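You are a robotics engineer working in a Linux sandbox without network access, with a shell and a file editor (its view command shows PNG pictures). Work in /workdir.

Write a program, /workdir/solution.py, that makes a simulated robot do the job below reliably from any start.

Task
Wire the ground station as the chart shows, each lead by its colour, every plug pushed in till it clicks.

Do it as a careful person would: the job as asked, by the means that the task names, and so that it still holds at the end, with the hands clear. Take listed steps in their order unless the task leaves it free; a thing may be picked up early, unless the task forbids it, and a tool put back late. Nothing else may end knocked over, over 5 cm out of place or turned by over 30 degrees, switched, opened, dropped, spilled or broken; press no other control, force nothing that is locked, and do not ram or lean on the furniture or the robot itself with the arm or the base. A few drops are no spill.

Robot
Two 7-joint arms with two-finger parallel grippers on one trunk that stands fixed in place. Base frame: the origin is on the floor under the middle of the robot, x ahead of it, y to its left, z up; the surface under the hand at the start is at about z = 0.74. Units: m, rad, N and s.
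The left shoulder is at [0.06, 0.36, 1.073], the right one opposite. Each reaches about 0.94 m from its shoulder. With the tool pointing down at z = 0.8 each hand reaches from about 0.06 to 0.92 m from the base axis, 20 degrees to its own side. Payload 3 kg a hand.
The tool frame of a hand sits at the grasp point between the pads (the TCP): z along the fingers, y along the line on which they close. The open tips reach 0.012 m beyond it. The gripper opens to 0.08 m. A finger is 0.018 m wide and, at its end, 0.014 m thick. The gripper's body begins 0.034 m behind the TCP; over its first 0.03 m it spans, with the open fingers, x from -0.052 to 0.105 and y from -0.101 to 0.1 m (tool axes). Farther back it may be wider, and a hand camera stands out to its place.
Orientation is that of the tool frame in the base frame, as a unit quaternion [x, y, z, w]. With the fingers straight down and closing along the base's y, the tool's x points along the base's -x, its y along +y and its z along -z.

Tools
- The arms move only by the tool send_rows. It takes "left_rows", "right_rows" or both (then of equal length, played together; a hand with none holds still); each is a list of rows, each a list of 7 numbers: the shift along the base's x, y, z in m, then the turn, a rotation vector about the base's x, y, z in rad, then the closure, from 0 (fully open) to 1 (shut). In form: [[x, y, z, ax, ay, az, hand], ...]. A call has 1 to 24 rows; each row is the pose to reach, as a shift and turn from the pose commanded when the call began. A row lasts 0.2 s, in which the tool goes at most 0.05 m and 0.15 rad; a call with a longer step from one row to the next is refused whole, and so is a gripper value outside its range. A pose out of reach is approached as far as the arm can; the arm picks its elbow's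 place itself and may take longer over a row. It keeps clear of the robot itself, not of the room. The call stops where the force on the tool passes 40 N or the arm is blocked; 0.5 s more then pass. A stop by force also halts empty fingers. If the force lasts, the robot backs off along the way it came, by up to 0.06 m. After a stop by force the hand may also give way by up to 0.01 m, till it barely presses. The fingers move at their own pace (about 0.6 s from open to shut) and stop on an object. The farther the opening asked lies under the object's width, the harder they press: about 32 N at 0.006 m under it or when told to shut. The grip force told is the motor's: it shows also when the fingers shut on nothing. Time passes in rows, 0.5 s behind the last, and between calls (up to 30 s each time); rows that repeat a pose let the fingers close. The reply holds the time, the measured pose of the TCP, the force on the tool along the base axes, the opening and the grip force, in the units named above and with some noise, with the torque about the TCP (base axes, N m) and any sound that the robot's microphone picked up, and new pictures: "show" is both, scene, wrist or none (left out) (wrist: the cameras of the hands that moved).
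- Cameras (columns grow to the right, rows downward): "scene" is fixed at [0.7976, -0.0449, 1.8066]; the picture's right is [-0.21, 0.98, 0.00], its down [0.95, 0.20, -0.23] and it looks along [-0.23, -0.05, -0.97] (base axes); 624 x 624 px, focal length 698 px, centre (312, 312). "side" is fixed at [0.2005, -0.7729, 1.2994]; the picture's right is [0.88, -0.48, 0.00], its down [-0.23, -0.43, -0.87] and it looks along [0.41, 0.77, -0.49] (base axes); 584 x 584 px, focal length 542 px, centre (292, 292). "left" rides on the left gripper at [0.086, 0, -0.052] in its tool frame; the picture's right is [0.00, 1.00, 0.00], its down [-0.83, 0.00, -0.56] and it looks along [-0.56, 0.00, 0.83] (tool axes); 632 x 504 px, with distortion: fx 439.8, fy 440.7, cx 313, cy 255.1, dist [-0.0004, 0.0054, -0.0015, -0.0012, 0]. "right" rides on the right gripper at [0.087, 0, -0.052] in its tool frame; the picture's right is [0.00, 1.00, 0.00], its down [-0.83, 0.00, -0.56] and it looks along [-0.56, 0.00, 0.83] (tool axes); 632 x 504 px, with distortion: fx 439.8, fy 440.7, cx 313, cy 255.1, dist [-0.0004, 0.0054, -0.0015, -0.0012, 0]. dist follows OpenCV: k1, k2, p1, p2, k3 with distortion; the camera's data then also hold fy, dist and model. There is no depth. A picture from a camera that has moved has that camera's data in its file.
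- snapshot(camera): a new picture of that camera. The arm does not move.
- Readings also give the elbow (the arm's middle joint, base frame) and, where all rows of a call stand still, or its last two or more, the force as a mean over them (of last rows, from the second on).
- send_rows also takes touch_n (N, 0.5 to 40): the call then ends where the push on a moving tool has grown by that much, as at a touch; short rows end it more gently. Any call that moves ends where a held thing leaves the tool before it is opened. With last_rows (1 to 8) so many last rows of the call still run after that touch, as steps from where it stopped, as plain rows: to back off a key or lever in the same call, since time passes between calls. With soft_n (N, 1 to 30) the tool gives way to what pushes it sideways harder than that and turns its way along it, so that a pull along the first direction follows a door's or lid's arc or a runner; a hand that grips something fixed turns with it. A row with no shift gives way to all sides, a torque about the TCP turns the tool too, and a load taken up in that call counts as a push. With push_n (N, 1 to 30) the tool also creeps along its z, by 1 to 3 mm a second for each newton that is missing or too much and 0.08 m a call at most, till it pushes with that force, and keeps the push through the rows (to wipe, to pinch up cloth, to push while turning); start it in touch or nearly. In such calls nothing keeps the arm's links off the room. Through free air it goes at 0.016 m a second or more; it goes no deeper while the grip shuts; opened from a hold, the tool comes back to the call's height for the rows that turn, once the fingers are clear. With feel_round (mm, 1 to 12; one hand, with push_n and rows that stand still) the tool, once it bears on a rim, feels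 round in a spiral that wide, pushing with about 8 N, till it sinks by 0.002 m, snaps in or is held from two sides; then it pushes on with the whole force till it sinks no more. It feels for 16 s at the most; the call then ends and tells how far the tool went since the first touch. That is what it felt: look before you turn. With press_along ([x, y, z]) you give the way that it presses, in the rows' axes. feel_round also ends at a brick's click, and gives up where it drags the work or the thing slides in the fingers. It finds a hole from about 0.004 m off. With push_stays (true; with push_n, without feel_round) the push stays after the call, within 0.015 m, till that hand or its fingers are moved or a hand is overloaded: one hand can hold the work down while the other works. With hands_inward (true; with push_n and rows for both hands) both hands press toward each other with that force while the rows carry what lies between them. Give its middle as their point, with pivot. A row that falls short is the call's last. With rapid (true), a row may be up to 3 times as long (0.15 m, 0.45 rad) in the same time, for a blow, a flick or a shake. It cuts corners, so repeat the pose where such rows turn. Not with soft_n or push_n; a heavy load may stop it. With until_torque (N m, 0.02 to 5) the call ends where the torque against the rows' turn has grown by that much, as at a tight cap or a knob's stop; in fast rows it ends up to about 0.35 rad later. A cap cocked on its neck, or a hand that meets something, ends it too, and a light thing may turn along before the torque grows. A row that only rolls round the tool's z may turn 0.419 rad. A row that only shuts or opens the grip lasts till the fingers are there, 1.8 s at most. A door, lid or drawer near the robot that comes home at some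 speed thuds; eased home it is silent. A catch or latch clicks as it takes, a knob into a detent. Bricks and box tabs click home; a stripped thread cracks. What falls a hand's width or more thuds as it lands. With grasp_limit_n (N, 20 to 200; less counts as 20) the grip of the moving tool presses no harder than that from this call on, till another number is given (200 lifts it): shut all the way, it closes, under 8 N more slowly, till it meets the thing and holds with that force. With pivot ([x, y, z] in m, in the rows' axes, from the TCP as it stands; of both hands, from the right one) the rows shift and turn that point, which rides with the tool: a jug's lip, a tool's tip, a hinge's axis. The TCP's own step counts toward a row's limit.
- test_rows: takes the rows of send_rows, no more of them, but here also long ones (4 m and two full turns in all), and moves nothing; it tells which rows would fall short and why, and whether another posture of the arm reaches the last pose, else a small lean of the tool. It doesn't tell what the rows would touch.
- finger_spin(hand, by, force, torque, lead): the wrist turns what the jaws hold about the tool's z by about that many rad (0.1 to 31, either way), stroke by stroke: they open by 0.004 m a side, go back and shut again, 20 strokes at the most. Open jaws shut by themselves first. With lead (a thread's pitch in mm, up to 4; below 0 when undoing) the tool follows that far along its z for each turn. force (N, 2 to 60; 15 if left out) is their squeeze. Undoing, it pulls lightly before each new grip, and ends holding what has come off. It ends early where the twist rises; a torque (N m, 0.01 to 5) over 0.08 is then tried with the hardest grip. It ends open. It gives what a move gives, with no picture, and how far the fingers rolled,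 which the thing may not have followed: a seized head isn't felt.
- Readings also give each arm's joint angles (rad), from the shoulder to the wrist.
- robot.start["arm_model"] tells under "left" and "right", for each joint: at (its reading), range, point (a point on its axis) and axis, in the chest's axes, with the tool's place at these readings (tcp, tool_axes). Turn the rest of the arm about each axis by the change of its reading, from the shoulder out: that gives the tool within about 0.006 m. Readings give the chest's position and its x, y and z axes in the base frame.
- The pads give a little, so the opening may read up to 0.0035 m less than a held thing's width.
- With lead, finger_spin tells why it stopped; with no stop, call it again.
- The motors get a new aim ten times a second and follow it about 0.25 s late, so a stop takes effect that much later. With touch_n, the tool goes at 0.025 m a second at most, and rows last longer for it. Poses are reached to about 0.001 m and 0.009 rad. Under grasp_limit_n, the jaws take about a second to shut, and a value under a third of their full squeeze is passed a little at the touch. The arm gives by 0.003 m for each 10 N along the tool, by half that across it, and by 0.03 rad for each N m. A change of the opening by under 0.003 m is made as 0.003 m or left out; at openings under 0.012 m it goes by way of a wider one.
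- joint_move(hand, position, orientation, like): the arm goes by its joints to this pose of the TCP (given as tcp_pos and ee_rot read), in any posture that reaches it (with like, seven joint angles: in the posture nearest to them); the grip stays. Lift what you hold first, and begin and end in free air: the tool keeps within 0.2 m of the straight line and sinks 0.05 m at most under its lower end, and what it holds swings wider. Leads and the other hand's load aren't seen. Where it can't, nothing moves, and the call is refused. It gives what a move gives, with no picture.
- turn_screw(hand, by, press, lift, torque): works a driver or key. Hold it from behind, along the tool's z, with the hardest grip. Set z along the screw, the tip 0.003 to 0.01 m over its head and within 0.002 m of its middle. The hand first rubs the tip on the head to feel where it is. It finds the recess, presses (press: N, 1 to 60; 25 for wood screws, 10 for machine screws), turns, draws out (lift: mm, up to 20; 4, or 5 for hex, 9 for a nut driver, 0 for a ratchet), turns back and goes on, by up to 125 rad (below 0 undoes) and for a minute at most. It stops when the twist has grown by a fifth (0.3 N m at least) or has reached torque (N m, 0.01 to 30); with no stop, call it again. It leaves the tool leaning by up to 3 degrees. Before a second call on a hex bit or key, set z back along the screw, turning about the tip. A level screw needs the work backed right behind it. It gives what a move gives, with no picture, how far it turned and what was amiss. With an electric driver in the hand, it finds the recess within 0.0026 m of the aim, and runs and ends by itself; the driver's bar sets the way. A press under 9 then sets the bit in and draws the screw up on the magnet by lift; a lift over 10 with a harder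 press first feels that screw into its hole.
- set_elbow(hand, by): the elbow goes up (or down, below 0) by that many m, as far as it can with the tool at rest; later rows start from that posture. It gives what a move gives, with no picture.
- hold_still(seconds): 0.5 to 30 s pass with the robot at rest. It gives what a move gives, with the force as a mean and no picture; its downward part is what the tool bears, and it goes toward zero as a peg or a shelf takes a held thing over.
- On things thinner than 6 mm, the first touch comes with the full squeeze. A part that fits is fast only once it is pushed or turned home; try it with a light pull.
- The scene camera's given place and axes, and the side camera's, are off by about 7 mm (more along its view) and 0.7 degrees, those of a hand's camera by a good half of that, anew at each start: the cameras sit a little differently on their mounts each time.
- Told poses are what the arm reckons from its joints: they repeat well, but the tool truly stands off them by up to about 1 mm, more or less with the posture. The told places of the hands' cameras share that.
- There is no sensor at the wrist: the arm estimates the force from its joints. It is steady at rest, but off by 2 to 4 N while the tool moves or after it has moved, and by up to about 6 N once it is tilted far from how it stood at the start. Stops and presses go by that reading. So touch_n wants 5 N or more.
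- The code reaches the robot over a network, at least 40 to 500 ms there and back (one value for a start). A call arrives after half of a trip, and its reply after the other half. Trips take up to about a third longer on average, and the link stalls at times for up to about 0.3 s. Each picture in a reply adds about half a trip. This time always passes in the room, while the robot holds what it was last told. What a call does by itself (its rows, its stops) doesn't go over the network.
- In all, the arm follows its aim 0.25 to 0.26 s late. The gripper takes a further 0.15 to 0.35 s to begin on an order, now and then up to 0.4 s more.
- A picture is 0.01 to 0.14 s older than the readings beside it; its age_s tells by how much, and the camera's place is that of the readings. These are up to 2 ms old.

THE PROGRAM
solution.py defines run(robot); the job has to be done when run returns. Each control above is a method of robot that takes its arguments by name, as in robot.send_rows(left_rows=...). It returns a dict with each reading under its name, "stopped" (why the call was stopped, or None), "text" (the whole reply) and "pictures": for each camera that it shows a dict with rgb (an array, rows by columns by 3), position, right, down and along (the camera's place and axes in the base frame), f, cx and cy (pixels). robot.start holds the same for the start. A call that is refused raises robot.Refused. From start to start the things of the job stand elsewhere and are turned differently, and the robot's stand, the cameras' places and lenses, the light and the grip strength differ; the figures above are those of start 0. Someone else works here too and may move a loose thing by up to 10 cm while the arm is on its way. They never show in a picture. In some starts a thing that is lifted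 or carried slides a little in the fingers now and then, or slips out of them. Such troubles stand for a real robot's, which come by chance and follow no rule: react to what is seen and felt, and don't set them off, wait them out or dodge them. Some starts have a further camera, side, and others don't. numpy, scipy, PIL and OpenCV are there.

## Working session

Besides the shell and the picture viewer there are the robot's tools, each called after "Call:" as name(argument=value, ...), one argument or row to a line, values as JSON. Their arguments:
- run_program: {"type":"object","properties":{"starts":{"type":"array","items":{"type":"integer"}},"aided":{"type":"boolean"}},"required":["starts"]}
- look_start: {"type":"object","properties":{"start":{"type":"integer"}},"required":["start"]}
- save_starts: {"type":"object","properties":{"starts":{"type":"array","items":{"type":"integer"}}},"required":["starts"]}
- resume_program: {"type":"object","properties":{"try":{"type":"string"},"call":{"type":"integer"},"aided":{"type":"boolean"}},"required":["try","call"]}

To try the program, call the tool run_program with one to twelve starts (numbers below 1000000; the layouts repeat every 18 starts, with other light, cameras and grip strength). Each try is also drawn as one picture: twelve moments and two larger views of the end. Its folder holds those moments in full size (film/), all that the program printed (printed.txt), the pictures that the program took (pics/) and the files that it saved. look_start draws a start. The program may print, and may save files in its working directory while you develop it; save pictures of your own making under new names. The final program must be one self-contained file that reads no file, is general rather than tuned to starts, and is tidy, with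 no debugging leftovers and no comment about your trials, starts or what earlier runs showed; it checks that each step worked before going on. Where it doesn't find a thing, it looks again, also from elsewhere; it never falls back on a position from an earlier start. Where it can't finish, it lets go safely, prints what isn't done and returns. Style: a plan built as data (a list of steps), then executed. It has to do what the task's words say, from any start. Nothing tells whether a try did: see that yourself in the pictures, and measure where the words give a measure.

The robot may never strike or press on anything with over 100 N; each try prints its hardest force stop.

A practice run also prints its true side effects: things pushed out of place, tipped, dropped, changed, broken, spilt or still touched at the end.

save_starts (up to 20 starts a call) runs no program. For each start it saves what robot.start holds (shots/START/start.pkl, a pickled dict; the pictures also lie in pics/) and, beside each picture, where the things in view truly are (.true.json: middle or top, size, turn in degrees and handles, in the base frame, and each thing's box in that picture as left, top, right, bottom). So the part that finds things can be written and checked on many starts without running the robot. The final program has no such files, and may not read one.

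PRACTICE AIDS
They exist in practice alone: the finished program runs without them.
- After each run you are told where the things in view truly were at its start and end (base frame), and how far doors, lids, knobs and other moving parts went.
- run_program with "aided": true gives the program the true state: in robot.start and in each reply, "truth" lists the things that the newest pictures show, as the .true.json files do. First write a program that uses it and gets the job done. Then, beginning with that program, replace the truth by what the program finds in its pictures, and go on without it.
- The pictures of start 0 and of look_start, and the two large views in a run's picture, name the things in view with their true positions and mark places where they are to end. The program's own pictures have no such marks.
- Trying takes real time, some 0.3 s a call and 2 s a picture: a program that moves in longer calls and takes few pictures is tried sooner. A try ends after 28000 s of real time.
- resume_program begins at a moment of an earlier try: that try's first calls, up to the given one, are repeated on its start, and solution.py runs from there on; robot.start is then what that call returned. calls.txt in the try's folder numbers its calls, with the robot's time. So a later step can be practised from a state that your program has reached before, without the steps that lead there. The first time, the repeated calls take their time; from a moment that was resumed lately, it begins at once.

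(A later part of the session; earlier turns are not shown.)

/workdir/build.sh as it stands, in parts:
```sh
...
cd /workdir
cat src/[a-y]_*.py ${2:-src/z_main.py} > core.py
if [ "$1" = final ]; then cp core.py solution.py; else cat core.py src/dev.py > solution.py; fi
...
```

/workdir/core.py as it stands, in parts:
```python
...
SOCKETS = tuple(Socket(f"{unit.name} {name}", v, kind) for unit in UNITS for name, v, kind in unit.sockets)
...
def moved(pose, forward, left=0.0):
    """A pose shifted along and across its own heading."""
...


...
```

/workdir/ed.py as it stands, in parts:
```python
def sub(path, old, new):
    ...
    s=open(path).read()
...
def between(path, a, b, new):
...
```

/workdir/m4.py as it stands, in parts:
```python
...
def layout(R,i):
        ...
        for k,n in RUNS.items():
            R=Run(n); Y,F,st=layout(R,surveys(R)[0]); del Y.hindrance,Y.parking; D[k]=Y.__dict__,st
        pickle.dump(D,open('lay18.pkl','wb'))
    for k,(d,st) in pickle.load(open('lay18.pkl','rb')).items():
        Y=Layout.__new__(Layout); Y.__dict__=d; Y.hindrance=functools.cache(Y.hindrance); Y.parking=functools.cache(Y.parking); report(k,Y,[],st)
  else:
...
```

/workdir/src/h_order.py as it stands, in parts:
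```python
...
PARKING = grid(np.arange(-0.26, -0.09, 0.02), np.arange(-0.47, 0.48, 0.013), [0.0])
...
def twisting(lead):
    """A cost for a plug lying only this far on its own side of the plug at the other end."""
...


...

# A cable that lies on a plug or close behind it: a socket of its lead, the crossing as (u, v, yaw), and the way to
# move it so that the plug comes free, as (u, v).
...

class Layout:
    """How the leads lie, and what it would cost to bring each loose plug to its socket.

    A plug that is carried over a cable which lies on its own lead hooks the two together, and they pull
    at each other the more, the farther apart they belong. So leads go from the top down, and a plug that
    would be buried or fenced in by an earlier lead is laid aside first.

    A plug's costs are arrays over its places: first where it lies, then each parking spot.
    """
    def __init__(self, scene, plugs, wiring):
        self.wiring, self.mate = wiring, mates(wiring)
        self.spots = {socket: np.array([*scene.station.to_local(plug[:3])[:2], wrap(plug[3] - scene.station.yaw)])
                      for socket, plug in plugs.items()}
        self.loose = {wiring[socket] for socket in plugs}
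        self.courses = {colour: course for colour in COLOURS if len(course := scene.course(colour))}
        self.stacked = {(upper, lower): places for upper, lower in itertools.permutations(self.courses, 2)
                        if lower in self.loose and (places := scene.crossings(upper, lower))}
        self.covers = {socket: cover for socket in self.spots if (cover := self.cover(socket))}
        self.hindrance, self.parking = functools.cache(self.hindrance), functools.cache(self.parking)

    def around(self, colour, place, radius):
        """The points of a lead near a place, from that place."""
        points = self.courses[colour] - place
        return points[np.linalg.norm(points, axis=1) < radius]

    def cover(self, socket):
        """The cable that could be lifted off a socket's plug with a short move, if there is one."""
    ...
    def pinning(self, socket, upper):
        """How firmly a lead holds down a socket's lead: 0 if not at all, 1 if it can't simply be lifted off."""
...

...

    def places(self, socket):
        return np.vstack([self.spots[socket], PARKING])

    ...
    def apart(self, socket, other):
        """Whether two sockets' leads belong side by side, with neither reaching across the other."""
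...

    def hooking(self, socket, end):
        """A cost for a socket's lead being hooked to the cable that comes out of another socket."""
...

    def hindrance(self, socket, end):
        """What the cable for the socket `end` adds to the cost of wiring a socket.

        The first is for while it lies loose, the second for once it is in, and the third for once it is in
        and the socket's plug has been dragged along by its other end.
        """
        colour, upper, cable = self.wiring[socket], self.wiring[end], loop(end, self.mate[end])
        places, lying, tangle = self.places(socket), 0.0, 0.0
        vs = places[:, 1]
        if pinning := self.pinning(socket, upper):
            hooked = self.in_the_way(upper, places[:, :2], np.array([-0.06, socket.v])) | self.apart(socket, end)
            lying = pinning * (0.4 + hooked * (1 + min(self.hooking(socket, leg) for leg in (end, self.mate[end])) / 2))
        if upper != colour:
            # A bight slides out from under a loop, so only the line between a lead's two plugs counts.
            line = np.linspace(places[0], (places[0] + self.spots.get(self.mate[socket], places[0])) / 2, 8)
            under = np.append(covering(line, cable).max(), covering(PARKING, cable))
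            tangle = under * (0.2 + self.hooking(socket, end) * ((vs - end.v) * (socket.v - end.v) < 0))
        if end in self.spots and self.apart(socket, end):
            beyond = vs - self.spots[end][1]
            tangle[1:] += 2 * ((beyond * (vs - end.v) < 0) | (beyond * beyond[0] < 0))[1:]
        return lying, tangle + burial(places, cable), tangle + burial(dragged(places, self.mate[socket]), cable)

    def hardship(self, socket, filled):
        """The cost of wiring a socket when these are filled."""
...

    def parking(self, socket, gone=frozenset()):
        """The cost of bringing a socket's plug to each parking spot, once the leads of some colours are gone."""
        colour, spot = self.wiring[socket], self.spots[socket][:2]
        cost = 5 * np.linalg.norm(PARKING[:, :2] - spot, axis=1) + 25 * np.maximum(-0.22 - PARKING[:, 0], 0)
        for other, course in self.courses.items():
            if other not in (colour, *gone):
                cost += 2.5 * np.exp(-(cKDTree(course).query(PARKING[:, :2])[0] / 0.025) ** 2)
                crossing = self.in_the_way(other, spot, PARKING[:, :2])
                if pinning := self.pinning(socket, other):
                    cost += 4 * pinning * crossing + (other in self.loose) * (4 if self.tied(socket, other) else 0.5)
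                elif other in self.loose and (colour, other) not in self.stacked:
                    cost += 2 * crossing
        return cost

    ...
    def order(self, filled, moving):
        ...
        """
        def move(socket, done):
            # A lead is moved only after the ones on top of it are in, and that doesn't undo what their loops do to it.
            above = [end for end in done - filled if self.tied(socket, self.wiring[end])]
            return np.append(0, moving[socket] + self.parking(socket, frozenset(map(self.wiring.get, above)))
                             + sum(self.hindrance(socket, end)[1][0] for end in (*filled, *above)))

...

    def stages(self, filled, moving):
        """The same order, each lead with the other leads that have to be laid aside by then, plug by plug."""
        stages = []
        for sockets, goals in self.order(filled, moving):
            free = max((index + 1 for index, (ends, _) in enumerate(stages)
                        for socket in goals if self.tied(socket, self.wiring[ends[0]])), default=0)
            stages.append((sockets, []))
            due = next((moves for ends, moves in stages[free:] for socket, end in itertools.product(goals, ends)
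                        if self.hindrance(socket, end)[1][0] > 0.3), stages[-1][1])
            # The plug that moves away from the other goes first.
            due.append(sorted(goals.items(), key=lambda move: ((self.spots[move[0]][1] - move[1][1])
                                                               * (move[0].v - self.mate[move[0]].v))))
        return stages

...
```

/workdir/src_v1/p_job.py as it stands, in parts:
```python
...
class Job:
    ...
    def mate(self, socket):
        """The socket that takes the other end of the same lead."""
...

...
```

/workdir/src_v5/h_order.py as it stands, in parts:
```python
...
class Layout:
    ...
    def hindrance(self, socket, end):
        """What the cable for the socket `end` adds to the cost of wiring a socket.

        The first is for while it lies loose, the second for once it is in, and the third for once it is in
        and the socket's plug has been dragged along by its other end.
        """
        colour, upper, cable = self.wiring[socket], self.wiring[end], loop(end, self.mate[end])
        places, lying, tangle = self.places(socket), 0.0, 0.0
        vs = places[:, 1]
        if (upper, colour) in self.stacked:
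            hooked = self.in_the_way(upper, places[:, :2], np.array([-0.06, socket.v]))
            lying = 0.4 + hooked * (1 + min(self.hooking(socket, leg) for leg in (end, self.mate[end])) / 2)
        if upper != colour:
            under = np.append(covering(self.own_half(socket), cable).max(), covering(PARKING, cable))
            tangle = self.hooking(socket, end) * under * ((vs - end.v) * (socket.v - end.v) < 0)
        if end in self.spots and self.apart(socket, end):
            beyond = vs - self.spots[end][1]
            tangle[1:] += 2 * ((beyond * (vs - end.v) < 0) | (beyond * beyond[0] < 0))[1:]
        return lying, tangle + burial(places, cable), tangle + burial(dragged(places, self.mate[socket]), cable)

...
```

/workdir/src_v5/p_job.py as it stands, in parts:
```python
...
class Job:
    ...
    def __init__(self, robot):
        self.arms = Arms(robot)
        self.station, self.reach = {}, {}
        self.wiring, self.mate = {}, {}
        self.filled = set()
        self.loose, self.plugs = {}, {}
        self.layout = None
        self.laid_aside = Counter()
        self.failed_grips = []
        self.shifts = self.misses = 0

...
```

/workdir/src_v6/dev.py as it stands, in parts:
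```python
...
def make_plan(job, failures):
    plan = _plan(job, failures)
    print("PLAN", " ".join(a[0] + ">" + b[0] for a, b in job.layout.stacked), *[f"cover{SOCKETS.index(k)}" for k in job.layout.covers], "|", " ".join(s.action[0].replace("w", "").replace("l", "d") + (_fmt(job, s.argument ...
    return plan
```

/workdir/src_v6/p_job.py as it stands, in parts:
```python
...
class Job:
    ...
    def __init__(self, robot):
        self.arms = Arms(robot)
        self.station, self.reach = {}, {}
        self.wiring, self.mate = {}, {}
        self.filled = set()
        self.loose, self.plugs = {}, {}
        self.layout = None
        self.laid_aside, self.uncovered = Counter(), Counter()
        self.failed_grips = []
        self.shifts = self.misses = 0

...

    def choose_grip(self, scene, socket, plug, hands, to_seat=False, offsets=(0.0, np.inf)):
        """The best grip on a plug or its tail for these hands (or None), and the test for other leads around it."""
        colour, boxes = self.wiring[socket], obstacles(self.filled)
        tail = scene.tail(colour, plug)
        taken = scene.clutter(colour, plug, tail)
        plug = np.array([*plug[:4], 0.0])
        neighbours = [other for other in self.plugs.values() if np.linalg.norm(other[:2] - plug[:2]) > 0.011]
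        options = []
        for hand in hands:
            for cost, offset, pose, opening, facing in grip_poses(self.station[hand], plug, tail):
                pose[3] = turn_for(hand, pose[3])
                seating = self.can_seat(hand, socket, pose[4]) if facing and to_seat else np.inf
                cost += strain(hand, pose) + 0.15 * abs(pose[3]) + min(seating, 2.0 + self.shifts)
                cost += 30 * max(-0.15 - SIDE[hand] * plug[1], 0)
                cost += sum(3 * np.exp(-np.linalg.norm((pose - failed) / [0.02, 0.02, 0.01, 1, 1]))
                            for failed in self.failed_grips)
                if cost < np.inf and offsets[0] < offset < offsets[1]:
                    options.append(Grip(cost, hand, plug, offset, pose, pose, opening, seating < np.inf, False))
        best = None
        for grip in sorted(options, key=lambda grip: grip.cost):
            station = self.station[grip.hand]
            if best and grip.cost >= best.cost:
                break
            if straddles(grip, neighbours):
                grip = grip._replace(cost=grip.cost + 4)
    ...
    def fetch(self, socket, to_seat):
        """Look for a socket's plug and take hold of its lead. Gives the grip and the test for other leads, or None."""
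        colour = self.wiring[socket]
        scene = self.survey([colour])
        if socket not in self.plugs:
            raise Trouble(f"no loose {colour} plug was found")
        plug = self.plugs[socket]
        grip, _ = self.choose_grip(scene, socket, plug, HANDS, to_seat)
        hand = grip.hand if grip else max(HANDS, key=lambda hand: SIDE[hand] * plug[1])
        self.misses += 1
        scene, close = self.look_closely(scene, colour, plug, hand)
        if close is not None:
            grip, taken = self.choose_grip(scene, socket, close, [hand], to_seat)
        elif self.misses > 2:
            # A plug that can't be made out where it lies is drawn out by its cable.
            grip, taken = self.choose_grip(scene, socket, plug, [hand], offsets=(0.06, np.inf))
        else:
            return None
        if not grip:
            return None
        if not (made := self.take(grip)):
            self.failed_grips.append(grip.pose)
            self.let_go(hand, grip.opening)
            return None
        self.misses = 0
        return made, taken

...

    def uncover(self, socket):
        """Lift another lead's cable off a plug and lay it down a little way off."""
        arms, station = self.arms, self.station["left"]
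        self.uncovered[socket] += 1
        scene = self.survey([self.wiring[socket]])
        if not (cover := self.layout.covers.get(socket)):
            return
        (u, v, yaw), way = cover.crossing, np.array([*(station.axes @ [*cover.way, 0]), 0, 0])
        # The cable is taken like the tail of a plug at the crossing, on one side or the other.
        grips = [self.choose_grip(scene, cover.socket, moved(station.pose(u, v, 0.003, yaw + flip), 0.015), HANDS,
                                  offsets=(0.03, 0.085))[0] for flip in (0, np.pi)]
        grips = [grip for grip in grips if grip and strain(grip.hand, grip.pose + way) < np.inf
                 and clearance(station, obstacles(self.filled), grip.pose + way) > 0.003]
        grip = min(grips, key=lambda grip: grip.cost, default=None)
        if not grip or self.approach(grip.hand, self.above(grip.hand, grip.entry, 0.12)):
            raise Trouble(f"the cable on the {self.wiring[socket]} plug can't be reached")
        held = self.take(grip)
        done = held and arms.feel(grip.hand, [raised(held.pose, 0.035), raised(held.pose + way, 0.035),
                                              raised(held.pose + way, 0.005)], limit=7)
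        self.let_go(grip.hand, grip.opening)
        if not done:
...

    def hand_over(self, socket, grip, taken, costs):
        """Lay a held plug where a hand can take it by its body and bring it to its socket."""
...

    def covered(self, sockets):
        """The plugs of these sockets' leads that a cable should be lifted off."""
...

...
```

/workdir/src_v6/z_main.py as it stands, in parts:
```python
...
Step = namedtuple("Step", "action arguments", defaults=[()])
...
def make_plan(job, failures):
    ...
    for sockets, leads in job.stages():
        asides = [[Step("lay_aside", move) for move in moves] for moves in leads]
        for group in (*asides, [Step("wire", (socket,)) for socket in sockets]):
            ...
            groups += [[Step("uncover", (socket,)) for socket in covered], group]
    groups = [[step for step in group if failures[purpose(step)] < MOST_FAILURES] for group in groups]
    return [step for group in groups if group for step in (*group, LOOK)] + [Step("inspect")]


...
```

```bash
cd /workdir && python3 tr.py 013_start72:100:175 | cut -c1-200; cat top.py | head -60; python3 top.py 013_start72:7:111:142:162
```

```text
== 013_start72
    [111 370.0] PLAN r>y b>w cover1 cover4 | u1y 1y 2y u4w 4w 8w 3g 6g i
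    [111 370.0] UNCOVER #1yellow
    [112 373.3] choose_grip -> (G(5.0 left [-178.4 97.4 13.3 -74° 3.0°] off40 shift))
    [112 373.3] choose_grip -> (G(5.1 left [-171.0 161.5 13.3 56° 3.0°] off56 shift))
    [112 373.3] Step uncover failed: the cable on the yellow plug can't be reached
    [113 376.0] PLAN r>y b>w cover1 cover4 | u1y 1y 2y u4w 4w 8w 3g 6g i
    [113 376.0] UNCOVER #1yellow
    [114 379.2] choose_grip -> (G(5.0 left [-178.8 98.3 13.3 -78° 3.0°] off40 shift))
    [114 379.2] choose_grip -> (G(5.1 left [-174.3 155.3 13.3 65° 3.0°] off48 shift))
    [114 379.2] Step uncover failed: the cable on the yellow plug can't be reached
    [115 382.0] PLAN r>y b>w cover1 cover4 | 1y 2y u4w 4w 8w 3g 6g i
    [115 382.0] WIRE #1yellow
    [116 385.2] choose_grip -> (G(4.8 left [-204.5 127.5 13.3 -6° 3.0°] off40 shift))
    [117 389.8] look_closely -> ([-164.0 124.0 6.3 -5° -1.8°])
    [117 389.8] choose_grip -> (G(3.1 left [-166.0 124.1 18.0 -5° 3.0°] off2 D crowded))
    [122 402.2] take -> G(3.1 left [-166.0 124.1 18.0 -5° 3.0°] off2 D crowded)
    [123 412.4] carry -> True
    [123 412.4] held [-0.3 -0.1 0.4 0. -0.5] 0.115
    [123 412.4] measure_held -> [-15.7 210.6 53.4 -0° 3.3°]
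    [125 420.1] < l row4 sank snap
    [127 429.6] push_home -> True
    [127 429.6] WIRE #2yellow
    [128 432.6] choose_grip -> (G(0.4 left [-190.1 27.5 15.0 -30° 3.0°] off2 D))
    [129 437.0] look_closely -> ([-187.5 26.7 6.4 -30° -2.1°])
    [129 437.0] choose_grip -> (G(0.4 left [-189.2 27.7 15.0 -30° 3.0°] off2 D))
    [134 449.4] take -> G(0.4 left [-189.2 27.7 15.0 -30° 3.0°] off2 D)
    [136 462.3] carry -> True
    [136 462.3] held [-1. -0.3 0.8 -0.2 -0.3] 0.103
    [136 462.3] measure_held -> [-15.0 138.9 49.9 -0° 2.9°]
    [138 469.6] < l row4 sank snap
    [141 475.2] push_home -> True
    [142 478.1] PLAN b>w cover4 | u4w 4w 8w 3g 6g i
    [142 478.1] UNCOVER #4white
    [143 480.8] choose_grip -> (G(5.1 right [-109.3 -143.6 13.1 14° 3.0°] off64 shift))
    [143 480.8] choose_grip -> (G(12.0 right [-196.8 -161.4 13.1 30° 3.0°] off56 shift crowded))
    [148 495.4] < r row6 touch None
    [149 497.0] take -> None
    [151 508.1] Step uncover failed: the cable on the white plug couldn't be lifted off
    [152 511.4] PLAN b>w cover4 | u4w 4w 8w 3g 6g i
    [152 511.4] UNCOVER #4white
    [153 514.2] choose_grip -> (G(7.0 right [-99.0 -145.5 13.1 12° 3.0°] off80 shift))
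    [153 514.2] choose_grip -> (G(12.3 right [-201.5 -168.8 13.1 36° 3.0°] off56 shift crowded))
    [158 529.3] < r row5 touch None
    [159 531.3] take -> None
    [161 542.8] Step uncover failed: the cable on the white plug couldn't be lifted off
    [162 546.0] PLAN b>w cover4 | 4w 8w 3g 6g i
    [162 546.0] WIRE #4white
    [163 548.7] choose_grip -> (G(5.8 right [-246.3 -226.2 13.1 33° 3.0°] off136 shift))
    [164 553.4] look_closely -> ([-139.5 -143.0 6.2 40° -1.8°])
    [164 553.4] choose_grip -> (G(5.9 right [-246.1 -226.1 13.1 36° 3.0°] off136 shift))
    [169 566.8] take -> G(5.9 right [-246.1 -226.1 13.1 36° 3.0°] off136 shift)
    [169 566.8] free_spot -> [-346.3 -229.2 13.1 36° 3.0°]
    [173 586.0] shift -> True
    [174 589.1] choose_grip -> (G(2.7 right [-238.0 -175.1 17.8 19° 3.0°] off12 D crowded side))
    [175 593.5] look_closely -> ([-225.7 -171.9 6.0 19° -1.7°])
    [175 593.5] choose_grip -> (G(2.7 right [-237.0 -175.8 14.8 1° 3.0°] off12 D crowded))
    [180 606.0] take -> G(2.7 right [-237.0 -175.8 14.8 1° 3.0°] off12 D crowded)
    [182 623.0] carry -> True
    [182 623.0] held [ 0.7 -0.4 0.2 -1.2 0.9] 0.081
    [182 623.0] measure_held -> [-26.5 34.5 50.0 -0° 3.0°]
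    [184 630.6] < r row4 sank snap
    [186 640.1] push_home -> True
from vz import *
def top(R,i,res=0.0013,w=0.012,us=(0.08,-0.36),vs=(0.48,-0.48)):
    U=np.arange(us[0],us[1],-res); V=np.arange(vs[0],vs[1],-res); G=grid(U,V,[w]).reshape(len(U),len(V),3)
    out=np.zeros((len(U),len(V),3),np.float32)
    for h in HANDS:
        if h not in R.L[i][2]['pictures']: continue
        v=R.view(i,h); im=v.sample(v.rgb,R.st[h].to_base(G))
        m=(im.sum(2)>0)&((G[...,1]*SIDE[h]>0)|(out.sum(2)==0))
        out[m]=im[m]
    out=np.clip(out*1.3,0,255).astype(np.uint8)
    for u in (-0.1,-0.2,-0.3): out[int((us[0]-u)/res),::6]=255
    return out
def surveys(R): return [e[1] for e in R.E if e[0]=='survey']
if __name__=='__main__':
    ims=[]
    for a in sys.argv[1:]:
        n,*idx=a.split(':'); R=Run(n); S=surveys(R)
        for k in idx:
            i=S[int(k)] if int(k)<0 else min(S,key=lambda s:abs(s-int(k)))
            ims.append(label(top(R,i),f'{n} {i}'))
    mont(ims,2,'v/w.png')
```

View /workdir/v/w.png

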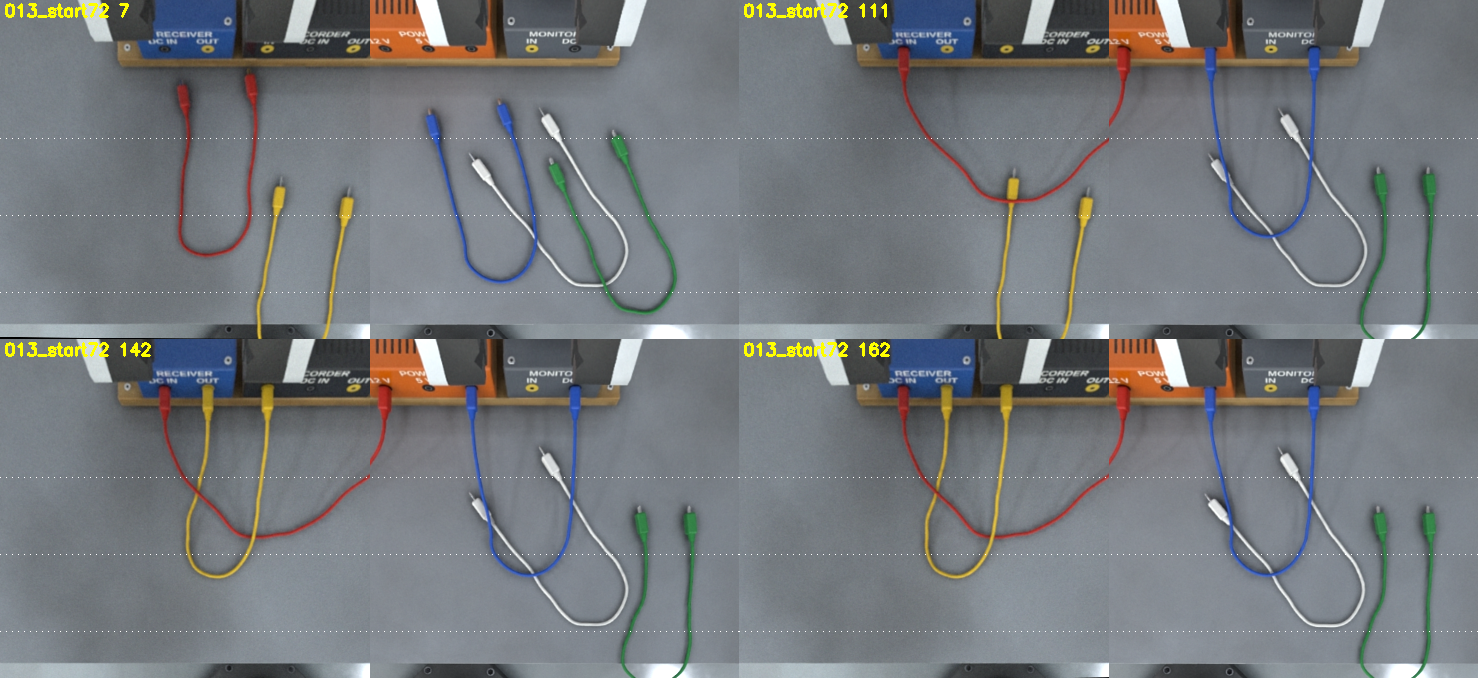

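```bash
cd /workdir && python3 tr.py 012_start56 | cut -c1-160 | head -40; grep PLAN runs/012_start56/trace.txt | cut -c1-150; python3 top.py 012_start56:7:100:140:180 013_start74:130:143:160:200
```

```text
== 012_start56
  ok: d7bt d0r d5r 1y
    58 WIRE #2yellow
    60 choose_grip -> (G(1 L [-174 94 19 -43° 11°] off2 D crowded side))
    66 held [-0 -0. 0 0 -0] 0.096
    71 < l row2 touch None
    73 push_home -> True
  ok: d8w d4wt d6g d3gc d9b 9b 7b 4w 8wc
    194 DRAW_BACK [-0 -0.34] #3green
    195 choose_grip -> (G(5 R [-180 -199 13 -2° 3°] off120 shift))
    196 look_closely -> None
    198 choose_grip -> (G(3 R [-70 -212 15 -8° 3°] off2 shift side))
    199 look_closely -> None
    202 choose_grip -> (G(3 R [-74 -210 15 -8° 3°] off7 shift side))
    203 look_closely -> None
    203 Step lay_aside failed: the green plug couldn't be laid aside
    207 DRAW_BACK [-0 -0.34] #3green
    211 choose_grip -> (G(4 R [-74 -211 15 -8° 3°] off12 shift side))
    212 look_closely -> None
    216 choose_grip -> (G(3 R [-70 -213 15 -8° 3°] off7 shift side))
    217 look_closely -> None
    221 choose_grip -> (G(4 R [-74 -211 15 -8° 3°] off12 shift side))
    222 look_closely -> None
    222 Step lay_aside failed: the green plug couldn't be laid aside
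    226 WIRE #3green
    230 choose_grip -> (G(2 R [-74 -211 19 -26° 11°] off12 D side))
    231 look_closely -> None
    235 choose_grip -> (G(1 R [-70 -213 15 -8° 3°] off7 D side))
    236 look_closely -> None
    240 choose_grip -> (G(2 R [-74 -211 15 -8° 3°] off12 D side))
    241 look_closely -> None
    245 choose_grip -> (G(2 R [-74 -211 15 -8° 3°] off12 D side))
    246 look_closely -> None
    250 choose_grip -> (G(2 R [-74 -211 15 -8° 3°] off12 D side))
    251 look_closely -> None
    255 choose_grip -> (G(2 R [-74 -211 19 -26° 11°] off12 D side))
    256 look_closely -> None
    256 Step wire failed: the green plug didn't go into RECORDER DC IN
    260 WIRE #3green
    264 choose_grip -> (G(1 R [-70 -214 15 -8° 3°] off7 D side))
[7 16.5] PLAN w>g y>b | d7b d0r d5r 1y 2y d8w d4w d6g d3g 9b 7b 4w 8w 3g 6g 5r 0r i
[44 111.0] PLAN w>g y>b | 1y 2y d8w d4w d6g d3g 9b 7b 4w 8w 3g 6g 5r 0r i
[76 201.8] PLAN w>g | d8w d4w d6g d3g 9b 7b 4w 8w 3g 6g 5r 0r i
[123 359.1] PLAN g>w w>g | d9b 9b 7b 4w 8w 3g 6g 5r 0r i
[135 394.9] PLAN g>w w>g | 9b 7b 4w 8w 3g 6g 5r 0r i
[166 501.8] PLAN g>w w>g | 4w 8w 3g 6g 5r 0r i
[194 621.8] PLAN  | d3g 3g 6g 5r 0r i
[207 664.3] PLAN  | d3g 3g 6g 5r 0r i
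[226 728.8] PLAN  | 3g 6g 5r 0r i
[260 843.6] PLAN  | 3g 6g 5r 0r i
[296 964.4] PLAN  | 3g 6g 5r 0r i
[330 1083.3] PLAN  | 6g 5r 0r i
[349 1148.8] PLAN  | 5r 0r i
[382 1255.2] PLAN  | i
[387 1267.9] PLAN  | i
[392 1280.5] PLAN  | i
[397 1292.4] PLAN  | i
```

View /workdir/v/w.png

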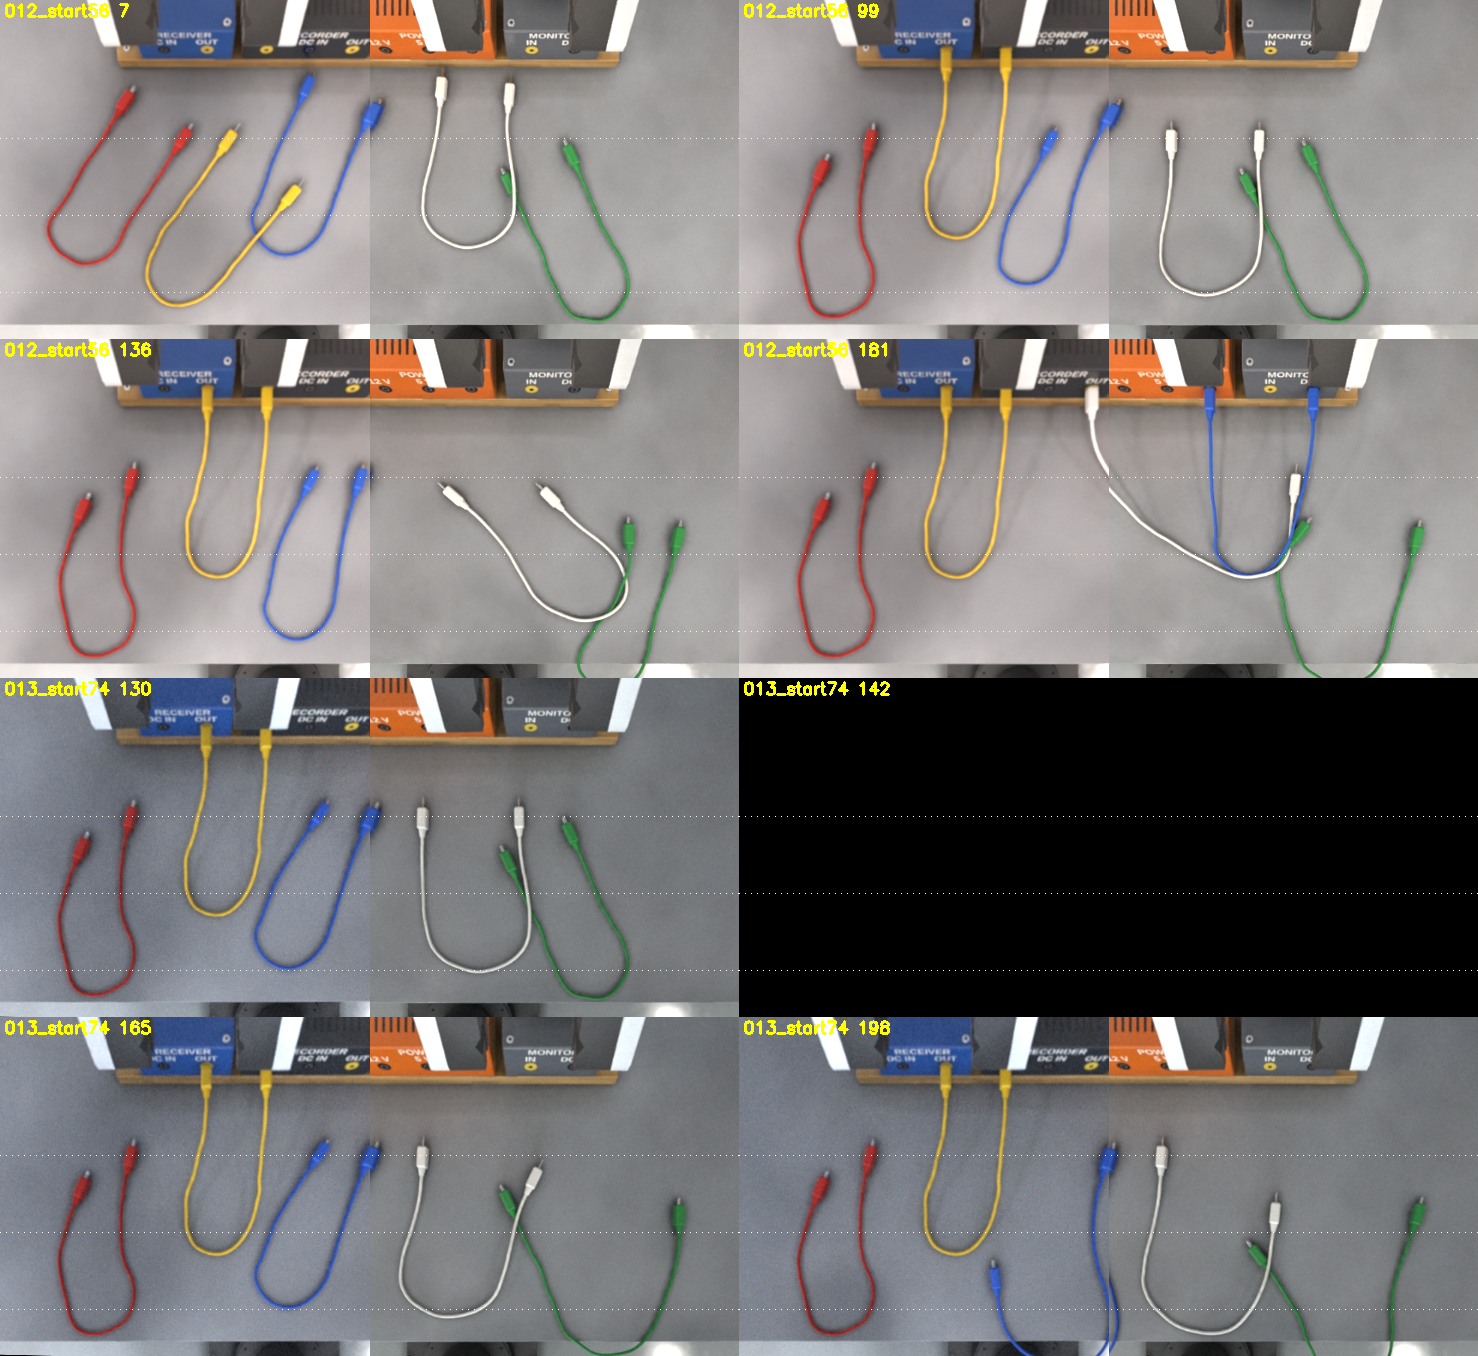

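```bash
cd /workdir && python3 - <<'E'
from ed import *
between('h_order.py','# A cable that lies on a plug or close behind it','class Layout:','')
sub('h_order.py','''        self.covers = {socket: cover for socket in self.spots if (cover := self.cover(socket))}
''','')
between('h_order.py','    def around(self','    def places(self','''    def under(self, socket, upper):
        """Whether the lead of that colour lies on a socket's lead."""
        return (upper, self.wiring[socket]) in self.stacked

    def tied(self, socket, upper):
        """Whether a plug is best not moved at all while the lead of that colour lies on its own."""
        return self.under(socket, upper) and (
            any(self.apart(socket, end) for end in SOCKETS if self.wiring[end] == upper)
            or any(np.linalg.norm(place - self.spots[socket][:2]) < 0.15
                   for place in self.stacked[upper, self.wiring[socket]]))

''')
sub('h_order.py','        if pinning := self.pinning(socket, upper):\n','        if self.under(socket, upper):\n')
sub('h_order.py','lying = pinning * (0.4 + hooked * (1 + min(self.hooking(socket, leg) for leg in (end, self.mate[end])) / 2))','lying = 0.4 + hooked * (1 + min(self.hooking(socket, leg) for leg in (end, self.mate[end])) / 2)')
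sub('h_order.py','                if pinning := self.pinning(socket, other):\n                    cost += 4 * pinning * crossing','                if self.under(socket, other):\n                    cost += 4 * crossing')
between('p_job.py','    def uncover(self','    def hand_over(self','')
between('p_job.py','    def covered(self','    def stages(self','')
sub('p_job.py','self.laid_aside, self.uncovered = Counter(), Counter()','self.laid_aside = Counter()')
sub('p_job.py','to_seat=False, offsets=(0.0, np.inf)):','to_seat=False, least_offset=0.0):')
sub('p_job.py','offsets[0] < offset < offsets[1]','offset > least_offset')
sub('p_job.py','offsets=(0.06, np.inf))','least_offset=0.06)')
between('z_main.py','        asides = [[Step','    groups = [[step for','''        groups += [[Step("lay_aside", move) for move in moves] for moves in leads]
        groups.append([Step("wire", (socket,)) for socket in sockets])
''')
sub('dev.py',' *[f"cover{SOCKETS.index(k)}" for k in job.layout.covers],','')
E
sed -i "s/,{SOCKETS.index(s):(WIRING\[c.socket\].*or '','|'/,'|'/" m4.py
./build.sh dev && python3 m4.py all | grep -E '^(0|2|7|8|10|11) '
```

```text
Traceback (most recent call last):
  File "/workdir/m4.py", line 29, in <module>
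    for k,(d,st) in pickle.load(open('lay18.pkl','rb')).items():
                    ~~~~~~~~~~~^^^^^^^^^^^^^^^^^^^^^^^^
AttributeError: Can't get attribute 'Cover' on <module 'core' from '/workdir/core.py'>
```

```bash
cd /workdir && rm lay18.pkl && time python3 m4.py all
```

```text
0 g>w b>w  | d5r(-3,15>-10,6) d0r(-4,24>-10,30) 1Y 2Y d6g(-11,-33>-16,-42) d3g(-15,-24>-16,-35) 9B 7B 5R 0R 3G 6G 4W 8W 0.9s
1 r>y w>b  | 4W 8W d9b(-3,-15>-22,-20) d6g(-3,-38>-16,-43) d3g(-3,-29>-10,-37) 9B 7B 0R 5R d1y(-4,17>-10,17) 1Y 2Y 3G 6G 1.0s
2 y>b w>g  | d0r(-5,32>-14,38) d5r(-10,24>-10,31) 1Y 2Y d7b(-3,8>-10,6) d4w(-3,-9>-10,-7) d8w(-4,-18>-10,-20) 9B 7B 4W 8W d6g(-12,-26>-18,-40) d3g(-16,-18>-20,-34) 3G 6G 5R 0R 1.0s
3   | 1Y 2Y d7b(-7,3>-20,2) d6g(-6,-35>-16,-43) d3g(-11,-28>-12,-37) 4W 8W 9B 7B 3G 6G d0r(-7,36>-14,36) 5R 0R 0.8s
4   | d7b(-4,5>-20,8) d9b(-4,-5>-22,1) d6g(-7,-33>-16,-43) d3g(-6,-24>-10,-37) 4W 8W 9B 7B d1y(-7,18>-10,18) 1Y 2Y 3G 6G d0r(-1,43>-14,43) d5r(3,35>-10,35) 5R 0R 0.8s
5 y>r y>b  | d1y(-2,17>-10,19) 1Y 2Y d7b(-4,9>-18,9) d9b(-6,1>-22,2) 4W 8W d6g(-17,-34>-18,-39) d3g(-20,-26>-22,-33) 9B 7B 3G 6G d0r(-9,36>-14,38) d5r(-5,28>-10,31) 5R 0R 1.0s
6   | d7b(-14,3>-18,9) 4W 8W 9B 7B d1y(-5,19>-10,19) 1Y 2Y d6g(5,-44>-16,-44) d3g(4,-35>-10,-38) 3G 6G d0r(-3,35>-14,38) d5r(-8,28>-10,31) 5R 0R 0.8s
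7 g>w  | d7b(-4,7>-10,6) d6g(-6,-24>-16,-39) d3g(-11,-16>-22,-33) 9B 7B 2Y 1Y 4W 8W 3G 6G d0r(-6,36>-12,32) 5R 0R 0.9s
8 g>w  | d9b(-7,1>-22,-3) d7b(-11,9>-22,4) d6g(-22,-25>-22,-39) d3g(-19,-16>-22,-33) 4W 8W 9B 7B d2y(-3,15>-10,17) 2Y 1Y 3G 6G d0r(-4,37>-14,38) 5R 0R 0.9s
9 b>w w>b  | 8W 4W d6g(-15,-38>-16,-43) d3g(-10,-30>-12,-37) 9B 7B d2y(-8,15>-10,15) 2Y 1Y 3G 6G d0r(-0,36>-14,38) d5r(-5,28>-10,31) 5R 0R 0.9s
10 g>w  | d7b(-5,3>-10,2) d6g(-16,-31>-20,-43) d3g(-20,-25>-14,-37) d4w(-9,-16>-22,-12) d8w(-5,-24>-10,-21) 9B 7B 1Y 2Y 3G 6G 4W 8W 5R 0R 0.8s
11 r>y y>r g>w  | 1Y 2Y d9b(-6,-12>-10,-12) d6g(-5,-41>-16,-43) d3g(-4,-32>-10,-37) d4w(-4,-20>-10,-20) d8w(-3,-29>-22,-26) 9B 7B 3G 6G 4W 8W d0r(-12,37>-14,36) 5R 0R 0.9s
12 b>w w>b  | d2y(-3,10>-10,10) 1Y 2Y d6g(-7,-33>-16,-40) d3g(-12,-26>-20,-34) 4W 8W d9b(-6,-15>-20,-22) 9B 7B 3G 6G d0r(-8,37>-14,39) d5r(-2,30>-10,32) 5R 0R 0.9s
13 y>b  | 1Y 2Y d4w(-3,-13>-10,-8) d8w(-8,-21>-10,-20) d6g(-15,-37>-16,-39) d3g(-15,-28>-22,-33) 9B 7B 4W 8W 3G 6G d0r(-6,39>-14,39) 5R 0R 0.9s
14   | d4w(-6,-20>-10,-8) d8w(-4,-29>-10,-35) d6g(-5,-37>-16,-43) d3g(-10,-30>-12,-37) 9B 7B 1Y 2Y 8W 4W 3G 6G 5R 0R 0.8s
15 w>b  | d7b(-8,4>-18,9) d6g(-12,-33>-16,-39) d3g(-16,-25>-22,-33) 8W 4W 9B 7B 1Y 2Y 3G 6G d0r(4,42>-14,43) d5r(8,35>-10,35) 5R 0R 0.8s
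16   | d7b(-7,5>-20,6) d6g(-5,-35>-16,-43) d3g(-5,-26>-10,-37) 4W 8W 9B 7B 1Y 2Y 3G 6G d0r(-6,41>-14,41) 5R 0R 0.8s
17 r>y y>b b>y b>w [(2, array([-0.12, -0.05]))] | d6g(-8,-37>-16,-43) d3g(-8,-28>-10,-37) 9B 7B d4w(-5,-13>-10,-7) 4W 8W d0r(-8,32>-12,32) d5r(-3,25>-10,26) 5R 0R 1Y 2Y 3G 6G 1.1s
real	0m40.606s
user	0m52.862s
sys	0m1.115s
```

```bash
cd /workdir && python3 - <<'E'
from ed import *
between('h_order.py','        def move(socket, done):','    def stages(self','''        def move(socket, earlier):
            gone = frozenset(self.wiring[end] for end in earlier)
            return np.append(0, moving[socket] + self.parking(socket, gone)
                             + sum(self.hindrance(socket, end)[1][0] for end in (*filled, *earlier)))

        @functools.cache
        def effort(sockets, done, earlier):
            found = [socket for socket in sockets if socket in self.spots]
            costs = [move(socket, earlier) + self.hardship(socket, done.union(sockets[:sockets.index(socket)]))
                     for socket in found]
            table = costs[0] if found else np.zeros(1)
            if len(found) == 2:
                side, (first, second) = np.sign(found[0].v - found[1].v), (self.places(end)[:, 1] for end in found)
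                table = (table[:, None] + twisting(side * (first[:, None] - second))
                         + costs[1] + twisting(side * (found[0].v - second)))
            chosen = zip(found, np.unravel_index(table.argmin(), table.shape))
            return (table.min() + 0.2 * (len(sockets) - len(found)) * (len(SOCKETS) - len(done)),
                    {socket: tuple(PARKING[index - 1, :2]) for socket, index in chosen if index})

        @functools.cache
        def best(wired):
            done = frozenset((*filled, *wired))
            empty = [socket for socket in SOCKETS if socket not in done]
            begun = [(socket,) for socket in empty if self.mate[socket] in done]
            choices = []
            for sockets in begun or [(socket, self.mate[socket]) for socket in empty]:
                cost, goals = effort(sockets, done, frozenset(wired[:self.release(sockets, wired)]))
                later, rest = best((*wired, *sorted(sockets)))
                choices.append((cost + later, ((sockets, goals), *rest)))
            return min(choices, key=lambda choice: choice[0], default=(0.0, ()))

        return best(())[1]

    def release(self, sockets, wired):
        """How many of these sockets, filled in this order, it takes till a lead's plugs are free to be moved."""
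        return max((count for count, end in enumerate(wired, 1) for socket in sockets
                    if socket in self.spots and self.tied(socket, self.wiring[end])), default=0)

''')
sub('h_order.py','''            free = max((index + 1 for index, (ends, _) in enumerate(stages)
                        for socket in goals if self.tied(socket, self.wiring[ends[0]])), default=0)
''','''            free = self.release(sockets, [ends[0] for ends, _ in stages])
''')
sub('h_order.py','self.hindrance, self.parking = functools.cache(self.hindrance), functools.cache(self.parking)','self.hindrance, self.parking, self.tied = map(functools.cache, (self.hindrance, self.parking, self.tied))')
E
sed -i 's/del Y.hindrance,Y.parking;/del Y.hindrance,Y.parking,Y.tied;/; s/Y.parking=functools.cache(Y.parking);/Y.parking=functools.cache(Y.parking); Y.tied=functools.cache(Y.tied);/' m4.py
./build.sh dev && python3 m4.py all
```

```text
0 g>w b>w  | d5r(-3,15>-10,6) d0r(-4,24>-10,30) 1Y 2Y d6g(-11,-33>-16,-42) d3g(-15,-24>-16,-35) 9B 7B 5R 0R 3G 6G 4W 8W 1.5s
1 r>y w>b  | 4W 8W d9b(-3,-15>-22,-20) d6g(-3,-38>-16,-43) d3g(-3,-29>-10,-37) 9B 7B 0R 5R d1y(-4,17>-10,17) 1Y 2Y 3G 6G 2.1s
2 y>b w>g  | d0r(-5,32>-14,38) d5r(-10,24>-10,31) 1Y 2Y d8w(-4,-18>-10,-20) d4w(-3,-9>-10,-11) d7b(-3,8>-18,9) d9b(-7,-0>-22,2) 4W 8W d6g(-12,-26>-18,-40) d3g(-16,-18>-20,-34) 9B 7B 3G 6G 5R 0R 2.1s
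3   | 1Y 2Y d7b(-7,3>-20,2) d6g(-6,-35>-16,-43) d3g(-11,-28>-12,-37) 4W 8W 9B 7B 3G 6G d0r(-7,36>-14,36) 5R 0R 1.2s
4   | d7b(-4,5>-20,8) d9b(-4,-5>-22,1) d6g(-7,-33>-16,-43) d3g(-6,-24>-10,-37) 4W 8W 9B 7B d1y(-7,18>-10,18) 1Y 2Y 3G 6G d0r(-1,43>-14,43) d5r(3,35>-10,35) 5R 0R 1.2s
5 y>r y>b  | d1y(-2,17>-10,19) 1Y 2Y d7b(-4,9>-18,9) d9b(-6,1>-22,2) 4W 8W d6g(-17,-34>-18,-39) d3g(-20,-26>-22,-33) 9B 7B 3G 6G d0r(-9,36>-14,38) d5r(-5,28>-10,31) 5R 0R 2.0s
6   | d7b(-14,3>-18,9) 4W 8W 9B 7B d1y(-5,19>-10,19) 1Y 2Y d6g(5,-44>-16,-44) d3g(4,-35>-10,-38) 3G 6G d0r(-3,35>-14,38) d5r(-8,28>-10,31) 5R 0R 1.2s
7 g>w  | d7b(-4,7>-10,6) d6g(-6,-24>-16,-39) d3g(-11,-16>-22,-33) 9B 7B 2Y 1Y 4W 8W 3G 6G d0r(-6,36>-12,32) 5R 0R 1.8s
8 g>w  | d9b(-7,1>-22,-3) d7b(-11,9>-22,4) d6g(-22,-25>-22,-39) d3g(-19,-16>-22,-33) 4W 8W 9B 7B d2y(-3,15>-10,17) 2Y 1Y 3G 6G d0r(-4,37>-14,38) 5R 0R 1.4s
9 b>w w>b  | 8W 4W d6g(-15,-38>-16,-43) d3g(-10,-30>-12,-37) 9B 7B d2y(-8,15>-10,15) 2Y 1Y 3G 6G d0r(-0,36>-14,38) d5r(-5,28>-10,31) 5R 0R 1.8s
10 g>w  | d7b(-5,3>-10,2) d6g(-16,-31>-20,-43) d3g(-20,-25>-14,-37) d4w(-9,-16>-22,-12) d8w(-5,-24>-10,-21) 9B 7B 1Y 2Y 3G 6G 4W 8W 5R 0R 1.2s
11 r>y y>r g>w  | 1Y 2Y d9b(-6,-12>-10,-12) d6g(-5,-41>-16,-43) d3g(-4,-32>-10,-37) d4w(-4,-20>-10,-20) d8w(-3,-29>-22,-26) 9B 7B 3G 6G 4W 8W d0r(-12,37>-14,36) 5R 0R 1.8s
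12 b>w w>b  | d2y(-3,10>-10,10) 1Y 2Y d6g(-7,-33>-16,-40) d3g(-12,-26>-20,-34) 4W 8W d9b(-6,-15>-20,-22) 9B 7B 3G 6G d0r(-8,37>-14,39) d5r(-2,30>-10,32) 5R 0R 1.7s
13 y>b  | 1Y 2Y d4w(-3,-13>-10,-8) d8w(-8,-21>-10,-20) d6g(-15,-37>-16,-39) d3g(-15,-28>-22,-33) 9B 7B 4W 8W 3G 6G d0r(-6,39>-14,39) 5R 0R 1.7s
14   | d4w(-6,-20>-10,-8) d8w(-4,-29>-10,-35) d6g(-5,-37>-16,-43) d3g(-10,-30>-12,-37) 9B 7B 1Y 2Y 8W 4W 3G 6G 5R 0R 1.2s
15 w>b  | d7b(-8,4>-18,9) d6g(-12,-33>-16,-39) d3g(-16,-25>-22,-33) 8W 4W 9B 7B 1Y 2Y 3G 6G d0r(4,42>-14,43) d5r(8,35>-10,35) 5R 0R 1.3s
16   | d7b(-7,5>-20,6) d6g(-5,-35>-16,-43) d3g(-5,-26>-10,-37) 4W 8W 9B 7B 1Y 2Y 3G 6G d0r(-6,41>-14,41) 5R 0R 1.2s
17 r>y y>b b>y b>w [(2, array([-0.12, -0.05]))] | d6g(-8,-37>-16,-43) d3g(-8,-28>-10,-37) 9B 7B d4w(-5,-13>-10,-7) 4W 8W d0r(-8,32>-12,32) d5r(-3,25>-10,26) 5R 0R 1Y 2Y 3G 6G 2.7s
```

```bash
cd /workdir && python3 top.py 013_start73:7:95:123:137:165:195; ls runs/013_start73 runs/013_start73/film | head -40
```

```text
runs/013_start73:
calls.txt
events.pkl
film
film.png
log.pkl
pics
printed.txt
solution.py
trace.txt

runs/013_start73/film:
00_0s.png
01_28s.png
02_57s.png
03_88s.png
04_115s.png
05_156s.png
06_199s.png
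07_260s.png
08_326s.png
09_410s.png
10_513s.png
11_644s.png
```

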